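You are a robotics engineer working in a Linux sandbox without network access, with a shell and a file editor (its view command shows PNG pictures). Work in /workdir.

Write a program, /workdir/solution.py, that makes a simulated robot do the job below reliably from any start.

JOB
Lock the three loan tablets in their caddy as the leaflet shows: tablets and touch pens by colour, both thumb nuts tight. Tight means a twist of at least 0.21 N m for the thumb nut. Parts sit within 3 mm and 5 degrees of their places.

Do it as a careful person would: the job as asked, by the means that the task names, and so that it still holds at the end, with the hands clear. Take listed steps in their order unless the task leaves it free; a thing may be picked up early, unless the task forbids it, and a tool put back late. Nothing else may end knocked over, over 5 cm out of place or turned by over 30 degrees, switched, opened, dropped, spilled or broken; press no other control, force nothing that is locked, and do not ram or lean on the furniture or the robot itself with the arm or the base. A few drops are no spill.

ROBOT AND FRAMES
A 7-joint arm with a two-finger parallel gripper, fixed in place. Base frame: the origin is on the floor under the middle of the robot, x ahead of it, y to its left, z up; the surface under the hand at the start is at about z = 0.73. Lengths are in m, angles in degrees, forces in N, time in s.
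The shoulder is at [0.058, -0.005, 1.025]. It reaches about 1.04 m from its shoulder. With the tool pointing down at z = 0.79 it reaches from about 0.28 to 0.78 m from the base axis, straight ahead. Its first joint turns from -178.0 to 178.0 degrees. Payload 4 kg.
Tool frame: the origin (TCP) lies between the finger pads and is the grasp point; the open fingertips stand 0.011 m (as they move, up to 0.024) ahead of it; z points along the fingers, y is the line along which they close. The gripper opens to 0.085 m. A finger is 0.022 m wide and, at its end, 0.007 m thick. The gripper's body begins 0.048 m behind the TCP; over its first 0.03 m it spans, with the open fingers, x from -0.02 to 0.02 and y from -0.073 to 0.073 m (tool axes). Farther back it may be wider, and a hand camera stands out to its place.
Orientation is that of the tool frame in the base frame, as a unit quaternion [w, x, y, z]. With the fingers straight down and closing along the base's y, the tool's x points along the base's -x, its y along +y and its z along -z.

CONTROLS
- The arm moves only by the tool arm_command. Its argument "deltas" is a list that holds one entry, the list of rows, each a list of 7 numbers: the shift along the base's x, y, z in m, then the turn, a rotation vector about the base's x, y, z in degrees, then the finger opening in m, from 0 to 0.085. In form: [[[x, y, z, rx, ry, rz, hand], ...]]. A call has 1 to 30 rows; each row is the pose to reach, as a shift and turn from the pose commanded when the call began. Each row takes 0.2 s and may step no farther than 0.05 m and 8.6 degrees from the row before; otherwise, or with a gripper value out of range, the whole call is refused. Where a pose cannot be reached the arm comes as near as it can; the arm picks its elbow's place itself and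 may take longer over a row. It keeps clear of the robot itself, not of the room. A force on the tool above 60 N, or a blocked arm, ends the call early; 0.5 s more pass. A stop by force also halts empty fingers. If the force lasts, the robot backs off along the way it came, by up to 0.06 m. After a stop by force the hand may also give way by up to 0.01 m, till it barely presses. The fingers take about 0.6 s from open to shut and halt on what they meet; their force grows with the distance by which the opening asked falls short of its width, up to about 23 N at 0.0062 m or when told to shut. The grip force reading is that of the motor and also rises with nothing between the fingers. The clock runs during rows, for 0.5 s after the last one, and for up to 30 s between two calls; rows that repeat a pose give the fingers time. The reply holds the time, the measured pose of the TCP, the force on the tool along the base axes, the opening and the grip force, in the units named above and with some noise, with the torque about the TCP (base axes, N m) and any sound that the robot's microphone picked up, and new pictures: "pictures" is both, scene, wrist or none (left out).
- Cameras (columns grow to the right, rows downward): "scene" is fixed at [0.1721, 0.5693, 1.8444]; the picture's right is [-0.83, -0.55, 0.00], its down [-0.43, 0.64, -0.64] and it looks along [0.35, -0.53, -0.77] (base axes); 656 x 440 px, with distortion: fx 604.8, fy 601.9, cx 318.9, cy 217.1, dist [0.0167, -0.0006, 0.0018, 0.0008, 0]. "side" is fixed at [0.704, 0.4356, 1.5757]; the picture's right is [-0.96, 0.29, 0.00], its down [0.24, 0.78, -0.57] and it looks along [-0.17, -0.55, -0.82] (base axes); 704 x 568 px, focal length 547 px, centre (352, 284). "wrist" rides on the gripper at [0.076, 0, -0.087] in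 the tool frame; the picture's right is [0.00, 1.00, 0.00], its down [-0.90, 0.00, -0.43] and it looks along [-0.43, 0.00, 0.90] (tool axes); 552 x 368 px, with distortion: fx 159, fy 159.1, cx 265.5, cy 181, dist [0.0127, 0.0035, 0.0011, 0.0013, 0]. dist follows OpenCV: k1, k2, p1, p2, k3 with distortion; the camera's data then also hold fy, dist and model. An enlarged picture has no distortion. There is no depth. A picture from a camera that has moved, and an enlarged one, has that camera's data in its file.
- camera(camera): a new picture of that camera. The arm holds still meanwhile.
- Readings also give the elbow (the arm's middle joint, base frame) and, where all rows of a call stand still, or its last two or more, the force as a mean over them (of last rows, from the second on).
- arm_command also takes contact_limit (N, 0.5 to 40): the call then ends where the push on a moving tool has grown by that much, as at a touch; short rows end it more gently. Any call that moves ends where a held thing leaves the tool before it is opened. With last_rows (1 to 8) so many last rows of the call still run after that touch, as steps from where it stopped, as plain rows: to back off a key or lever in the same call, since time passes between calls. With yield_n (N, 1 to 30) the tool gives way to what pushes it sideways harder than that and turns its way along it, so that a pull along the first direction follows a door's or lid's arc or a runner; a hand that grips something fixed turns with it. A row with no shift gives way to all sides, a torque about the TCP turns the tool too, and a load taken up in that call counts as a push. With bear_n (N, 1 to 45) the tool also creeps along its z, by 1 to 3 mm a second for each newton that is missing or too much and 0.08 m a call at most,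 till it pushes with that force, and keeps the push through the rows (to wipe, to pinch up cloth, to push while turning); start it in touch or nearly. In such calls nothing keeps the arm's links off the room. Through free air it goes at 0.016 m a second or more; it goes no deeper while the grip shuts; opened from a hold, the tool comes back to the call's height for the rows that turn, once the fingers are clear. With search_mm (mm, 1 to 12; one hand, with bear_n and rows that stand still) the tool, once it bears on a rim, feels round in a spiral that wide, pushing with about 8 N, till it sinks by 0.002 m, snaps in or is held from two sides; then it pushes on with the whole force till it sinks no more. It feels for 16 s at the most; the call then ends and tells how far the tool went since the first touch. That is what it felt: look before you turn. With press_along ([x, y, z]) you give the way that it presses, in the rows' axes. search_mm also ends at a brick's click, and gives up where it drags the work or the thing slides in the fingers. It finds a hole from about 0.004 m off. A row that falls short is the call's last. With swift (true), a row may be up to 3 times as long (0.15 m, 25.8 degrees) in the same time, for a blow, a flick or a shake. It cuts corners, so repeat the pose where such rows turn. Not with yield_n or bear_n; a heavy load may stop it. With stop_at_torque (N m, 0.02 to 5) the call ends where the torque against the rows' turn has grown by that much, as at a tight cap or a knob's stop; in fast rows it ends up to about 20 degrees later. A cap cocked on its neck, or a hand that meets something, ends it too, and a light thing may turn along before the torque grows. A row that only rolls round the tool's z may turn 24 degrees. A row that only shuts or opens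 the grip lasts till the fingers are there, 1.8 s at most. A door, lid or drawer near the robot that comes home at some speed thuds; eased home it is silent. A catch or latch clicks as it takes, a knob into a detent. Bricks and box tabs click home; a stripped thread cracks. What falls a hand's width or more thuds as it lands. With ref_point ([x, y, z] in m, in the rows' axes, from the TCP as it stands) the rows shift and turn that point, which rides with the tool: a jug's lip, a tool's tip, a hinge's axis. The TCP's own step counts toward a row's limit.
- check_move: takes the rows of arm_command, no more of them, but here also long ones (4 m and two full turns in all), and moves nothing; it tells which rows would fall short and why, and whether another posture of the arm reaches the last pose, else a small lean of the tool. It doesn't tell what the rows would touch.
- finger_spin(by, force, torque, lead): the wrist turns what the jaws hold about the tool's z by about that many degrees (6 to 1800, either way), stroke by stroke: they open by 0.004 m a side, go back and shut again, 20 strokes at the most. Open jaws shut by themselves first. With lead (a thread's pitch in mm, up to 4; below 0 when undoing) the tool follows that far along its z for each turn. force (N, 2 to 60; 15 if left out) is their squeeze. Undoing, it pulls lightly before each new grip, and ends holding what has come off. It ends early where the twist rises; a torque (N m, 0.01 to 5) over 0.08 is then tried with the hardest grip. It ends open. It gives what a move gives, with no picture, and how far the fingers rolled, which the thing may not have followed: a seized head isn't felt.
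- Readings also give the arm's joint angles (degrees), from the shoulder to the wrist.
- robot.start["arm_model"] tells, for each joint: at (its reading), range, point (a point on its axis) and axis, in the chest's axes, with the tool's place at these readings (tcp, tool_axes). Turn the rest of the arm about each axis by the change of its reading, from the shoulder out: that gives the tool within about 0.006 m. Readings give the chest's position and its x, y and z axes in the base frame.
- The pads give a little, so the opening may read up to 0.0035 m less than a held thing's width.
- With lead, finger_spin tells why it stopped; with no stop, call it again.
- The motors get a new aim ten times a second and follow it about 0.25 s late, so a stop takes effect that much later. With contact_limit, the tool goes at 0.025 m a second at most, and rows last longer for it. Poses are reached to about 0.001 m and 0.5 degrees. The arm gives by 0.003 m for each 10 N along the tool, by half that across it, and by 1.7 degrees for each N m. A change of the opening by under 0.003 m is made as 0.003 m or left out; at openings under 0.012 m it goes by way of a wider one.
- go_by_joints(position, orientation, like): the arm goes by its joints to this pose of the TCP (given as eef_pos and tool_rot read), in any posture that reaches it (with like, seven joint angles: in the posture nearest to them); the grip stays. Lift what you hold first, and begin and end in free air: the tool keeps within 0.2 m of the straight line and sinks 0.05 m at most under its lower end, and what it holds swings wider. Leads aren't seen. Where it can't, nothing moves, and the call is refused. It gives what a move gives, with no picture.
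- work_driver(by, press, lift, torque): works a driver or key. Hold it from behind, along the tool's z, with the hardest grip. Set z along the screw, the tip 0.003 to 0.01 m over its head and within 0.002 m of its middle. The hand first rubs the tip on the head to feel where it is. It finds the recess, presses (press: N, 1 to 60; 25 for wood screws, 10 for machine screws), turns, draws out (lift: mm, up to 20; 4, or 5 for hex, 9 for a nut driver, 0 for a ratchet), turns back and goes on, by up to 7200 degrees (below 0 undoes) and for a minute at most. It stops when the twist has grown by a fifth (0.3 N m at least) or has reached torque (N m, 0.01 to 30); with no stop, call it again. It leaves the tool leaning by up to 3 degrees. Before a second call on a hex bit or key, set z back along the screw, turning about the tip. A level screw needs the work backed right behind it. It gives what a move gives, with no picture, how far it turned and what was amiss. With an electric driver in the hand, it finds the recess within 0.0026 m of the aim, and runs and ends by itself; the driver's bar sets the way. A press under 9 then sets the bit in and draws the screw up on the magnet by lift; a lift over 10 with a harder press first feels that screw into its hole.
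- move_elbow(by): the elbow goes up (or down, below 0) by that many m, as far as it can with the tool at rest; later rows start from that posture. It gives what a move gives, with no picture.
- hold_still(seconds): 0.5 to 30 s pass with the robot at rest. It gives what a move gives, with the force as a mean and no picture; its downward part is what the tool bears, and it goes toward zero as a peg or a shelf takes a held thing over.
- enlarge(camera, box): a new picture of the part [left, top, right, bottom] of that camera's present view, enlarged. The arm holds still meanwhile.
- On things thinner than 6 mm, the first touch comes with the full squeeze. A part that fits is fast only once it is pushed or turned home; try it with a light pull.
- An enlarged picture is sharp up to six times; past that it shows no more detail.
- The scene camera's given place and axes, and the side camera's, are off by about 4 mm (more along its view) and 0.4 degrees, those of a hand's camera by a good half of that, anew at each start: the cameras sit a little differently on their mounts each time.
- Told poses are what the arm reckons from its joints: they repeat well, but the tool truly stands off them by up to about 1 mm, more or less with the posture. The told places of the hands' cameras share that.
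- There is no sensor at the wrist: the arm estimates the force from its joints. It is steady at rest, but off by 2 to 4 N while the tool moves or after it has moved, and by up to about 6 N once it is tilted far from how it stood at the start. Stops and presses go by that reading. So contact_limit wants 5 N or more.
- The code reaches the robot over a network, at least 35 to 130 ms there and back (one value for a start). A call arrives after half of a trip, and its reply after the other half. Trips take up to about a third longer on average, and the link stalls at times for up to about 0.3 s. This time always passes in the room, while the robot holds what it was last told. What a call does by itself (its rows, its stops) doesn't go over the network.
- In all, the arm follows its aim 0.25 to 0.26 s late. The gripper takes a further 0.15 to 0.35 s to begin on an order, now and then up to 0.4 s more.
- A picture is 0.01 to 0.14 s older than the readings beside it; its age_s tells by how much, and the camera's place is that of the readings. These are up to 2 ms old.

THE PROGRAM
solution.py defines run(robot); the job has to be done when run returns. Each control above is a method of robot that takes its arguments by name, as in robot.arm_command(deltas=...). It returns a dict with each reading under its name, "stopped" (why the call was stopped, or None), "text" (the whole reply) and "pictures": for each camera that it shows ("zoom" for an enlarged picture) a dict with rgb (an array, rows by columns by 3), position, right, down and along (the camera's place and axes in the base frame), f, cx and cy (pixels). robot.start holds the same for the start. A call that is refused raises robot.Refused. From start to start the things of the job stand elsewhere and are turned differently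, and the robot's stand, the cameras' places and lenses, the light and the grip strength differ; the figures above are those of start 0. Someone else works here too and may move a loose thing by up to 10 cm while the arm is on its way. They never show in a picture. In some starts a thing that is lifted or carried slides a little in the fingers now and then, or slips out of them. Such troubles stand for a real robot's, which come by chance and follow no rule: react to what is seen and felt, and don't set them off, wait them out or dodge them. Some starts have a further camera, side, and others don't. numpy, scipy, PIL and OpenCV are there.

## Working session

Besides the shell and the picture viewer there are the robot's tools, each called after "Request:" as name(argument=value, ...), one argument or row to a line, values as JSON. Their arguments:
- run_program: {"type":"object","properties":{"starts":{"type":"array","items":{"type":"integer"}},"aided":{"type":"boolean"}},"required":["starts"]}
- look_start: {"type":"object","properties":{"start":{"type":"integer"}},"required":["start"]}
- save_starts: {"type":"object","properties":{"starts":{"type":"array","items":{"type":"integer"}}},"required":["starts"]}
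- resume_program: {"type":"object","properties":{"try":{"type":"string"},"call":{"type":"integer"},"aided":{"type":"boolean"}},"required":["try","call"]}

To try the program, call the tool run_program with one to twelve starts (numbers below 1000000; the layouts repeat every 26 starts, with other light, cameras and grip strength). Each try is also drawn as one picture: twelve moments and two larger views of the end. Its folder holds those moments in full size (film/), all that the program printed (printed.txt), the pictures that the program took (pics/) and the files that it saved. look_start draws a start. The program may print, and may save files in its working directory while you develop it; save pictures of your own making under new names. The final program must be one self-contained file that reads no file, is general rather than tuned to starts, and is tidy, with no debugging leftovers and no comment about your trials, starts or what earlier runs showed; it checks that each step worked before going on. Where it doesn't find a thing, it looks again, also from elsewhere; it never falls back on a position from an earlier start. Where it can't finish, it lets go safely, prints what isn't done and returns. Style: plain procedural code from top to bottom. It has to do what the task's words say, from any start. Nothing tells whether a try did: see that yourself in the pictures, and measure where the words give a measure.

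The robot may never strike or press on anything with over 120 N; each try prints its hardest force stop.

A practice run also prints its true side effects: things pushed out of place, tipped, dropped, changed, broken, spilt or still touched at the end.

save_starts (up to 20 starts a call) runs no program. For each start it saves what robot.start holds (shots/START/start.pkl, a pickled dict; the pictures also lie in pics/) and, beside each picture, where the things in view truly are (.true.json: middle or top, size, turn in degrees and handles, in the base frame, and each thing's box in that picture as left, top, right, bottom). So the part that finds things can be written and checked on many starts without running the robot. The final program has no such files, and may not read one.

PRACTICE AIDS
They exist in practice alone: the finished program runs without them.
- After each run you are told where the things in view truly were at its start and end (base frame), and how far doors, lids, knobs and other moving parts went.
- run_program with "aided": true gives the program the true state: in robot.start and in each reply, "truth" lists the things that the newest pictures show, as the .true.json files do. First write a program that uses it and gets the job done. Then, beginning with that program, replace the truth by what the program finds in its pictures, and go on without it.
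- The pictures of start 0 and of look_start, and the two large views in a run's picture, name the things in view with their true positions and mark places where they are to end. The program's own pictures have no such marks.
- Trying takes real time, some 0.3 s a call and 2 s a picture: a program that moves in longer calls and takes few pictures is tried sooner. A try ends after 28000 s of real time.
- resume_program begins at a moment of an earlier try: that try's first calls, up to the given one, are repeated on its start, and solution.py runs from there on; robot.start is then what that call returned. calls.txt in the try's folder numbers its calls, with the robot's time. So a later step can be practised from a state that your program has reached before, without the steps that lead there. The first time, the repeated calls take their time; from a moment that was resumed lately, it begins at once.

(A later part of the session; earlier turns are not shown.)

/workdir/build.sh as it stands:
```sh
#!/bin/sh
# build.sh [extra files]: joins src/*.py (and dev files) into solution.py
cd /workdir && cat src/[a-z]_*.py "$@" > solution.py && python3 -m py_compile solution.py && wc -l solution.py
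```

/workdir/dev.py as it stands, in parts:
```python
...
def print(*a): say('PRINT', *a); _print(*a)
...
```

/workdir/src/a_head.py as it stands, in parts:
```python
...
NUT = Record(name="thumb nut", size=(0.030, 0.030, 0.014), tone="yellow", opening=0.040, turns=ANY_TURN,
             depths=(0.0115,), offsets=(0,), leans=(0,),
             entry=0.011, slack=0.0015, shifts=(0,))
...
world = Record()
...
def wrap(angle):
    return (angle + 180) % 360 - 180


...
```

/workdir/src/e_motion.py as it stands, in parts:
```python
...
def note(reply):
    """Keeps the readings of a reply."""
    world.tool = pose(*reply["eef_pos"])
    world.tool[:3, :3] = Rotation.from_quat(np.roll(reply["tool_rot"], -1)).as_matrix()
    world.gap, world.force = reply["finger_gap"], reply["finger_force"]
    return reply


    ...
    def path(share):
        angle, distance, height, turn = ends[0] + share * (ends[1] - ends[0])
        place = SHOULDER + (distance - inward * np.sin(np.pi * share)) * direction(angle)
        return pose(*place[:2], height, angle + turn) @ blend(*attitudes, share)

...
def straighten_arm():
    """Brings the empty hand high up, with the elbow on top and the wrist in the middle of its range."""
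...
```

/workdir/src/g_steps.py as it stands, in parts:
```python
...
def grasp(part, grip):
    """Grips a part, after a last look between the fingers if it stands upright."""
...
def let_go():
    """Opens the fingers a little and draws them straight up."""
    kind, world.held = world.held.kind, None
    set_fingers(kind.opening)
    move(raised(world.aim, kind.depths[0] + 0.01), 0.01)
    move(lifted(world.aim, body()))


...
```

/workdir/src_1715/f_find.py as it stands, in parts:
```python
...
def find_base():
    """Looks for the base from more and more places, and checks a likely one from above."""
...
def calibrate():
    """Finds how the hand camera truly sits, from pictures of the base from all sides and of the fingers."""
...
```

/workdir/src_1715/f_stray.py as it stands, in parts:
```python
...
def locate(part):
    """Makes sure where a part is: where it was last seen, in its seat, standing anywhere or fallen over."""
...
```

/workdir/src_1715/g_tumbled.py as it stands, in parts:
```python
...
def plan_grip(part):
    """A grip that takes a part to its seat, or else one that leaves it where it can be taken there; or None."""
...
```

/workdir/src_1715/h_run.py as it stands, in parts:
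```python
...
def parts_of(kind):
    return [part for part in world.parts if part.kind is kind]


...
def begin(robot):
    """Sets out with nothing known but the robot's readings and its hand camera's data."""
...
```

```bash
cd /workdir; ls runs/086_start313 runs/086_start313/film; ls runs/086_start313/pics | tail -40 | tr '\n' ' '; sed -n '1,3p;395,470p' runs/086_start313/calls.txt | cut -c1-170
```

```text
runs/086_start313:
calls.txt
film
film.png
pics
printed.txt
solution.py

runs/086_start313/film:
00_0s.png
01_70s.png
02_116s.png
03_197s.png
04_322s.png
05_459s.png
06_711s.png
07_937s.png
08_1159s.png
09_1432s.png
10_1675s.png
11_2016s.png
533_zoom.json 533_zoom.png 535_zoom.json 535_zoom.png 537_zoom.json 537_zoom.png 539_zoom.json 539_zoom.png 541_zoom.json 541_zoom.png 544_zoom.json 544_zoom.png 553_zoom.json 553_zoom.png 716_zoom.json 716_zoom.png 717_zoom.json 717_zoom.png 719_zoom.json 719_zoom.png 722_zoom.json 722_zoom.png 730_zoom.json 730_zoom.png 859_zoom.json 859_zoom.png 860_zoom.json 860_zoom.png 862_zoom.json 862_zoom.png 863_zoom.json 863_zoom.png 865_zoom.json 865_zoom.png 866_zoom.json 866_zoom.png 868_zoom.json 868_zoom.png 869_zoom.json 869_zoom.png 1 0.1 s camera
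2 1.2 s arm_command
3 8.7 s go_by_joints
395 982.4 s arm_command
396 985.7 s arm_command
397 985.8 s enlarge
398 987.4 s arm_command
399 990.8 s arm_command
400 992.4 s arm_command
401 995.7 s arm_command
402 999.3 s arm_command
403 1003.9 s arm_command
404 1005.0 s arm_command
405 1005.0 s enlarge
406 1006.3 s arm_command
407 1009.6 s arm_command
408 1016.2 s arm_command
409 1018.8 s arm_command
410 1025.3 s arm_command
411 1030.9 s arm_command
412 1032.4 s arm_command
413 1034.6 s arm_command
414 1035.9 s arm_command
415 1038.5 s arm_command
416 1038.6 s enlarge
417 1038.7 s enlarge
418 1040.6 s arm_command
419 1040.7 s enlarge
420 1043.0 s arm_command
421 1046.7 s arm_command
422 1046.8 s enlarge
423 1048.5 s arm_command
424 1050.8 s arm_command
425 1052.4 s arm_command
426 1055.7 s arm_command
427 1059.3 s arm_command
428 1064.8 s arm_command
429 1065.9 s arm_command
430 1066.0 s enlarge
431 1067.2 s arm_command
432 1070.5 s arm_command
433 1077.1 s arm_command
434 1080.2 s arm_command
435 1081.8 s arm_command
436 1083.5 s arm_command
437 1084.9 s arm_command
438 1089.9 s arm_command
439 1090.0 s enlarge
440 1090.1 s enlarge
441 1094.3 s arm_command
442 1094.4 s enlarge
443 1099.2 s arm_command
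444 1102.7 s arm_command
445 1102.8 s enlarge
446 1104.5 s arm_command
447 1106.8 s arm_command
448 1108.4 s arm_command
449 1111.7 s arm_command
450 1115.2 s arm_command
451 1119.8 s arm_command
452 1121.0 s arm_command
453 1121.1 s enlarge
454 1122.3 s arm_command
455 1125.7 s arm_command
456 1132.2 s arm_command
457 1133.6 s arm_command
458 1140.1 s arm_command
459 1141.3 s arm_command
460 1142.4 s arm_command
461 1145.0 s arm_command
462 1146.5 s arm_command
463 1147.7 s arm_command
464 1148.8 s arm_command
465 1150.0 s arm_command
466 1151.1 s arm_command
467 1155.7 s arm_command
468 1159.1 s arm_command
469 1160.8 s arm_command
470 1162.0 s arm_command
```

View /workdir/runs/086_start313/film.png

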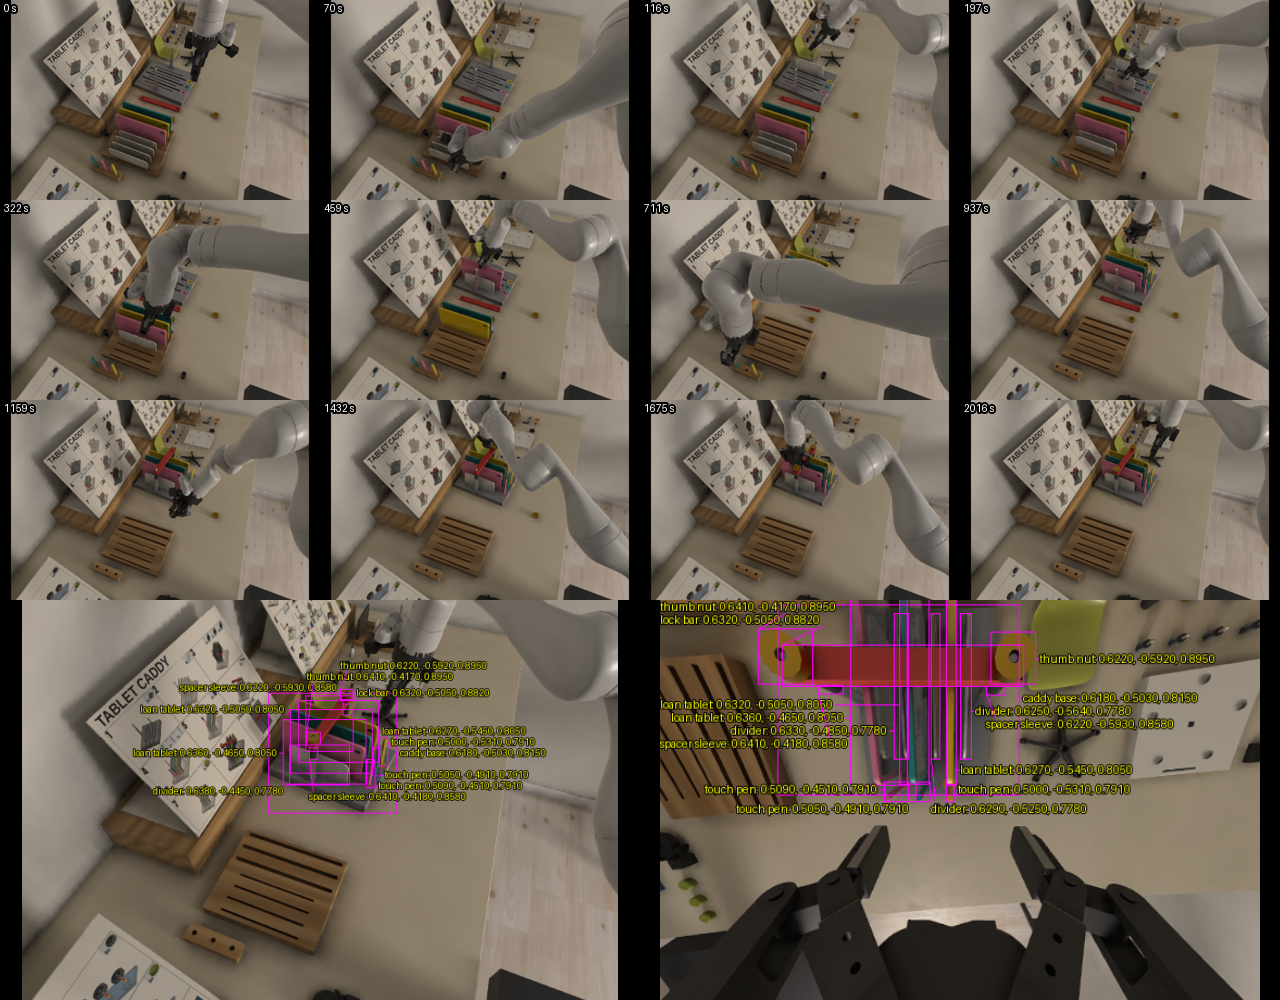

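```bash
cd /workdir && sed -n '440,510p' runs/086_start313/calls.txt | awk '{printf "%s:%s:%s ", $1, $2, substr($4,1,3)}'; echo; ls runs/086_start313/pics/*.png | xargs -n1 basename | tail -32 | tr '\n' ' '; python3 - <<'EOF'
import cv2, glob, numpy as np, os
fs = sorted(glob.glob('/workdir/runs/086_start313/pics/*_zoom.png'))
fs = [f for f in fs if 470 <= int(os.path.basename(f)[:3]) <= 560]
ims = []
for f in fs:
    im = cv2.imread(f); im = cv2.resize(im, (360, 240)); cv2.putText(im, os.path.basename(f)[:3], (5, 20), 0, 0.7, (0, 255, 255), 2); ims.append(im)
while len(ims) % 4: ims.append(ims[0] * 0)
cv2.imwrite('/workdir/pics/t313.png', np.vstack([np.hstack(ims[i:i + 4]) for i in range(0, len(ims), 4)]))
EOF
```

```text
440:1090.1:enl 441:1094.3:arm 442:1094.4:enl 443:1099.2:arm 444:1102.7:arm 445:1102.8:enl 446:1104.5:arm 447:1106.8:arm 448:1108.4:arm 449:1111.7:arm 450:1115.2:arm 451:1119.8:arm 452:1121.0:arm 453:1121.1:enl 454:1122.3:arm 455:1125.7:arm 456:1132.2:arm 457:1133.6:arm 458:1140.1:arm 459:1141.3:arm 460:1142.4:arm 461:1145.0:arm 462:1146.5:arm 463:1147.7:arm 464:1148.8:arm 465:1150.0:arm 466:1151.1:arm 467:1155.7:arm 468:1159.1:arm 469:1160.8:arm 470:1162.0:arm 471:1163.5:arm 472:1167.9:arm 473:1170.4:arm 474:1171.6:arm 475:1172.7:arm 476:1173.9:arm 477:1175.6:arm 478:1181.6:go_ 479:1185.0:arm 480:1185.1:enl 481:1186.3:arm 482:1186.4:enl 483:1188.8:arm 484:1188.9:enl 485:1192.5:arm 486:1192.5:enl 487:1195.7:arm 488:1195.8:enl 489:1201.4:arm 490:1204.9:arm 491:1205.0:enl 492:1206.6:arm 493:1209.2:arm 494:1210.8:arm 495:1214.1:arm 496:1217.7:arm 497:1222.2:arm 498:1223.4:arm 499:1223.4:enl 500:1224.7:arm 501:1228.0:arm 502:1234.6:arm 503:1235.7:arm 504:1242.3:arm 505:1243.4:arm 506:1247.5:arm 507:1249.8:arm 508:1254.8:arm 509:1256.5:arm 510:1261.5:arm 
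446_zoom.png 455_zoom.png 466_zoom.png 467_zoom.png 470_zoom.png 473_zoom.png 481_zoom.png 490_zoom.png 491_zoom.png 493_zoom.png 497_zoom.png 505_zoom.png 533_zoom.png 535_zoom.png 537_zoom.png 539_zoom.png 541_zoom.png 544_zoom.png 553_zoom.png 716_zoom.png 717_zoom.png 719_zoom.png 722_zoom.png 730_zoom.png 859_zoom.png 860_zoom.png 862_zoom.png 863_zoom.png 865_zoom.png 866_zoom.png 868_zoom.png 869_zoom.png 
```

View /workdir/pics/t313.png

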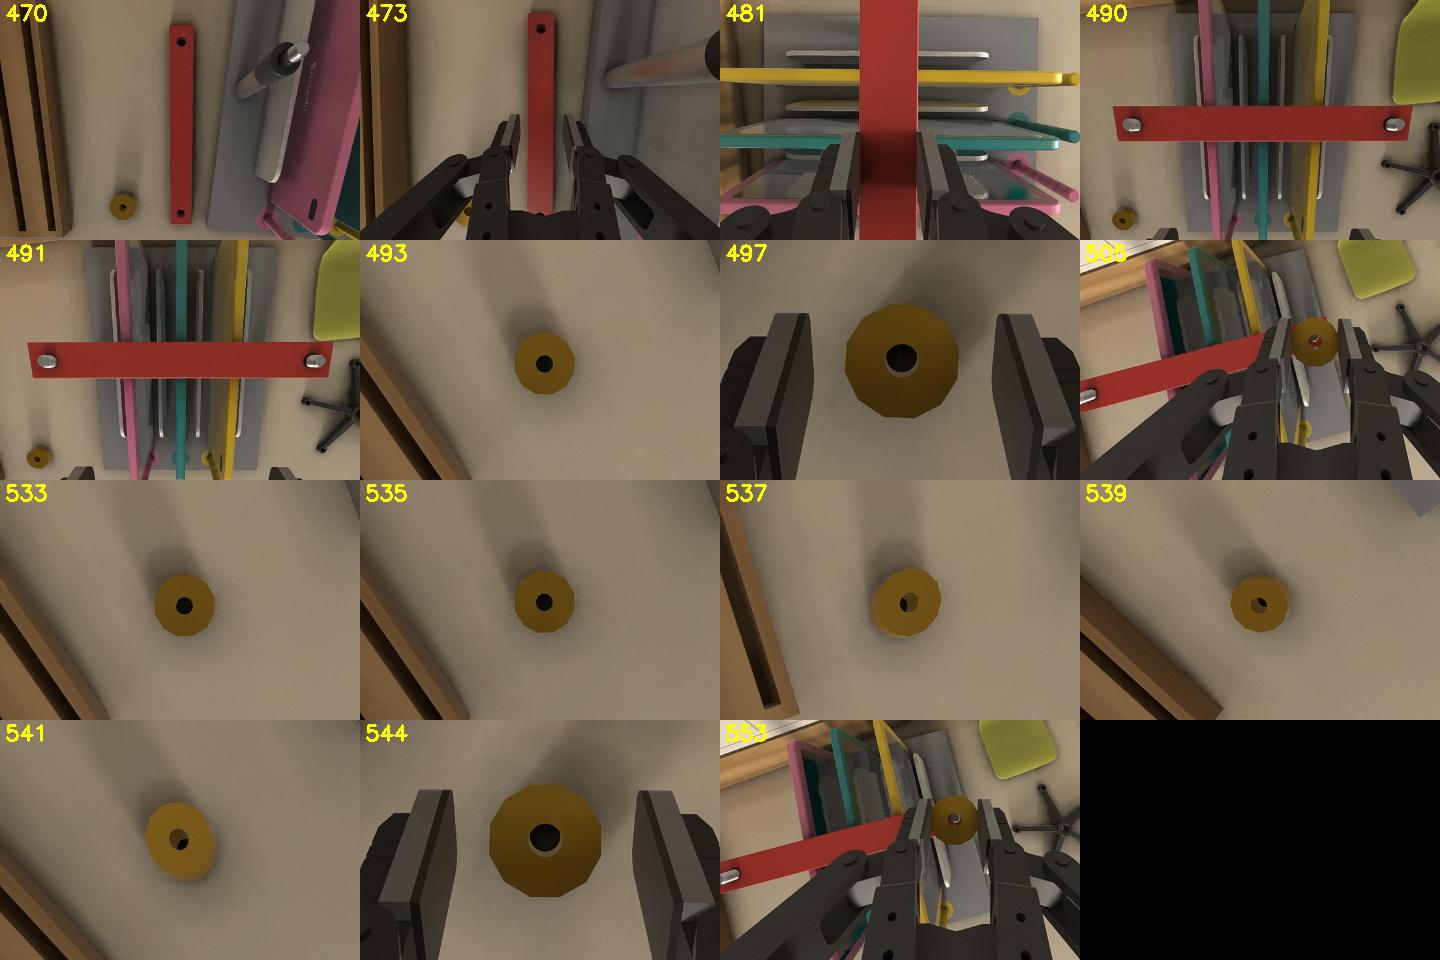

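```bash
cd /workdir && cat > x_check2.py <<'EOF'

def _run(robot):
    begin(robot)
    for part in world.parts:
        part.seated, part.rise = True, 0
    straighten_arm(); find_base(); calibrate()
    for part in parts_of(NUT):
        locate(part)
        grasp(part, plan_grip(part))
        seat = world.base @ part.seat
        def yaw():
            n = [t for t in robot.camera(camera='wrist')['truth'] if t['name'] == 'thumb nut' and norm(t['centre'] - seat[:3, 3]) < 0.03]
            return n[0]['yaw'] if n else np.nan
        y0 = yaw()
        print('grip', world.grip.choice, world.force)
        if abs(world.grip.choice[0]) < 1:
            for by, torque in ((60, 0.21), (60, 0.25), (-60, 0.21)):
                r = note(robot.finger_spin(by=by, force=60, torque=torque, lead=1.25 * np.sign(by))); world.aim = world.tool
                print(' by', by, 'torque', torque, 'true turn %.1f' % wrap(yaw() - y0), [l for l in r['text'].split('\n') if 'stop' in l or 'roll' in l or 'heard' in l])
        let_go()
EOF
sh build.sh dev.py x_check2.py; for k in 308 309 310 311 312 313 314 315 316 317 318 319; do echo -n "$k:$(wc -l < runs/086_start$k/calls.txt) "; done
```

```text
2268 solution.py
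308:696 309:781 310:760 311:850 312:779 313:806 314:715 315:662 316:642 317:799 318:636 319:734 
```

Request:
resume_program(
  try="086_start311",
  call=850,
  aided=true,
)

```text
start 311: the program ran to its end; ended at 2100 s after 17 calls; force stops 0; side effects: none; picture: runs/087_start311/film.png
truly, at the start (base frame, m): caddy base middle [0.647, -0.187, 0.815], turned -90.0 degrees; loan tablet middle [0.655, 0.083, 0.803], turned -90.0 degrees; loan tablet middle [0.655, 0.115, 0.803], turned -90.0 degrees; loan tablet middle [0.655, 0.148, 0.803], turned -90.0 degrees; divider middle [0.655, 0.18, 0.776], turned -90.0 degrees; divider middle [0.655, 0.207, 0.776], turned -90.0 degrees; divider middle [0.655, 0.234, 0.776], turned -90.0 degrees; divider middle [0.655, 0.261, 0.776], turned -90.0 degrees; touch pen middle [0.68, 0.32, 0.789], turned -90.0 degrees; touch pen middle [0.72, 0.32, 0.789], turned -90.0 degrees; touch pen middle [0.76, 0.32, 0.789], turned -90.0 degrees; lock bar middle [0.41, -0.054, 0.736], turned 80.0 degrees; spacer sleeve middle [0.72, 0.006, 0.748], turned -81.0 degrees; spacer sleeve middle [0.813, 0.165, 0.748], turned -37.0 degrees; thumb nut middle [0.555, 0.018, 0.737], turned 5.0 degrees; thumb nut middle [0.58, -0.046, 0.737], turned 98.0 degrees
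truly, at the end (base frame, m): caddy base middle [0.647, -0.187, 0.815], turned -90.0 degrees; loan tablet middle [0.661, -0.187, 0.805], turned -90.0 degrees; loan tablet middle [0.661, -0.227, 0.805], turned -90.0 degrees; loan tablet middle [0.661, -0.146, 0.805], turned -89.0 degrees; divider middle [0.661, -0.167, 0.778], turned -90.0 degrees; divider middle [0.661, -0.207, 0.778], turned -90.0 degrees; divider middle [0.661, -0.127, 0.778], turned -89.0 degrees; divider middle [0.662, -0.247, 0.778], turned -90.0 degrees; touch pen middle [0.534, -0.227, 0.791], turned -121.0 degrees; touch pen middle [0.533, -0.147, 0.791], turned -135.0 degrees; touch pen middle [0.533, -0.187, 0.791], turned -120.0 degrees; lock bar middle [0.662, -0.187, 0.882], turned -90.0 degrees; spacer sleeve middle [0.661, -0.099, 0.858], turned -92.0 degrees; spacer sleeve middle [0.662, -0.274, 0.858], turned -54.0 degrees; thumb nut middle [0.662, -0.275, 0.895], turned -13.0 degrees; thumb nut middle [0.661, -0.099, 0.895], turned 43.0 degrees
Traceback (most recent call last):
  File "solution.py", line 2246, in run
    try: _run(Spy(robot))
         ~~~~^^^^^^^^^^^^
  File "solution.py", line 2256, in _run
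    locate(part)
    ~~~~~~^^^^^^
  File "solution.py", line 1325, in locate
    views = chain(world.views[::-1], survey(world.rack[:3, 3])) if last is None else views_round(last[:3, 3])
                                            ~~~~~~~~~~^^^^^^^
TypeError: 'NoneType' object is not subscriptable
```

```bash
cd /workdir && sed -n '/^def locate/,$p' src/f_stray.py && sed -i 's/^        locate(part)$/        part.pose = world.base @ part.seat; part.pose = inspect_seat(part)/' x_check2.py && sh build.sh dev.py x_check2.py
```

```text
def locate(part):
    """Makes sure where a part is: where it was last seen, in its seat, standing anywhere or fallen over."""
    last, found = part.pose, None
    if last is not None and not part.seated:
        found = inspect_place(part, last) if upright(last) else inspect_stray(part, last)
    if last is not None and found is None:
        found = inspect_seat(part)
    if found is None and part.kind in LOOSE:
        views = chain(world.views[::-1], survey(world.rack[:3, 3])) if last is None else views_round(last[:3, 3])
        found = search(part, views)
    if found is not None and part.fell is not None and upright(found):
        closer = inspect_stray(part, found)     # only views from aside tell whether it leans or has turned over
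        if closer is None and part.kind in PLATES:
            closer = search_stray(part, [found[:3, 3]])
        if closer is not None and not (part.seated and upright(closer)):
            found, part.seated = closer, False
    if found is None:
        origin = apply(world.rack, (-0.05, 0.15, 0)) if last is None else last[:3, 3]
        middle = origin if part.fell is None else part.fell[:3, 3]
        around = [middle + 0.22 * direction(bearing(middle) + angle) for angle in (180, 90, 270, 135, 225)]
        found = search_stray(part, [middle, origin, world.base[:3, 3], *around])
    if found is None:
        raise DeadEnd("it was not found")
    part.pose = found
    if upright(found) and norm((found - world.base @ part.seat)[:3, 3]) < 0.004:
        part.seated = True


2268 solution.py
```

Request:
resume_program(
  try="086_start311",
  call=850,
  aided=true,
)

```text
start 311: the program ran to its end; ended at 2202 s after 55 calls; force stops 0; side effects: none; picture: runs/088_start311/film.png
truly, at the start (base frame, m): caddy base middle [0.647, -0.187, 0.815], turned -90.0 degrees; loan tablet middle [0.655, 0.083, 0.803], turned -90.0 degrees; loan tablet middle [0.655, 0.115, 0.803], turned -90.0 degrees; loan tablet middle [0.655, 0.148, 0.803], turned -90.0 degrees; divider middle [0.655, 0.18, 0.776], turned -90.0 degrees; divider middle [0.655, 0.207, 0.776], turned -90.0 degrees; divider middle [0.655, 0.234, 0.776], turned -90.0 degrees; divider middle [0.655, 0.261, 0.776], turned -90.0 degrees; touch pen middle [0.68, 0.32, 0.789], turned -90.0 degrees; touch pen middle [0.72, 0.32, 0.789], turned -90.0 degrees; touch pen middle [0.76, 0.32, 0.789], turned -90.0 degrees; lock bar middle [0.41, -0.054, 0.736], turned 80.0 degrees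; spacer sleeve middle [0.72, 0.006, 0.748], turned -81.0 degrees; spacer sleeve middle [0.813, 0.165, 0.748], turned -37.0 degrees; thumb nut middle [0.555, 0.018, 0.737], turned 5.0 degrees; thumb nut middle [0.58, -0.046, 0.737], turned 98.0 degrees
truly, at the end (base frame, m): caddy base middle [0.647, -0.187, 0.815], turned -90.0 degrees; loan tablet middle [0.661, -0.187, 0.805], turned -90.0 degrees; loan tablet middle [0.661, -0.227, 0.805], turned -90.0 degrees; loan tablet middle [0.661, -0.146, 0.805], turned -89.0 degrees; divider middle [0.661, -0.167, 0.778], turned -90.0 degrees; divider middle [0.661, -0.207, 0.778], turned -90.0 degrees; divider middle [0.661, -0.127, 0.778], turned -89.0 degrees; touch pen middle [0.534, -0.227, 0.791], turned -121.0 degrees; touch pen middle [0.533, -0.147, 0.791], turned -135.0 degrees; touch pen middle [0.533, -0.188, 0.791], turned -120.0 degrees; lock bar middle [0.662, -0.187, 0.882], turned -90.0 degrees; spacer sleeve middle [0.661, -0.099, 0.858], turned -92.0 degrees; spacer sleeve middle [0.662, -0.275, 0.858], turned -54.0 degrees; thumb nut middle [0.662, -0.275, 0.895], turned -13.0 degrees; thumb nut middle [0.661, -0.099, 0.895], turned 43.0 degrees; leaflet middle [0.929, -0.05, 0.943], turned -90.0 degrees
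grip (0, 0.0115, 0, 0) 20.4
 by 60 torque 0.21 true turn 0.0 ['fingers rolled: 1.0', 'stopped: the twist at the wrist rose to the torque asked for']
 by 60 torque 0.25 true turn 0.0 ['fingers rolled: 0.0', 'stopped: the twist at the wrist rose to the torque asked for']
 by -60 torque 0.21 true turn 0.0 ['fingers rolled: -2.0', 'stopped: the twist at the wrist rose to the torque asked for']
grip (0, 0.0115, 0, 0) 20.5
 by 60 torque 0.21 true turn 0.0 ['fingers rolled: 60.0']
 by 60 torque 0.25 true turn 0.0 ['fingers rolled: 60.0']
 by -60 torque 0.21 true turn 0.0 ['fingers rolled: -2.0', 'stopped: the twist at the wrist rose to the torque asked for']
```

```bash
cd /workdir && sh build.sh && md5sum solution.py
```

```text
2116 solution.py
b9957572b04978c4bfa0a9818d326539  solution.py
```

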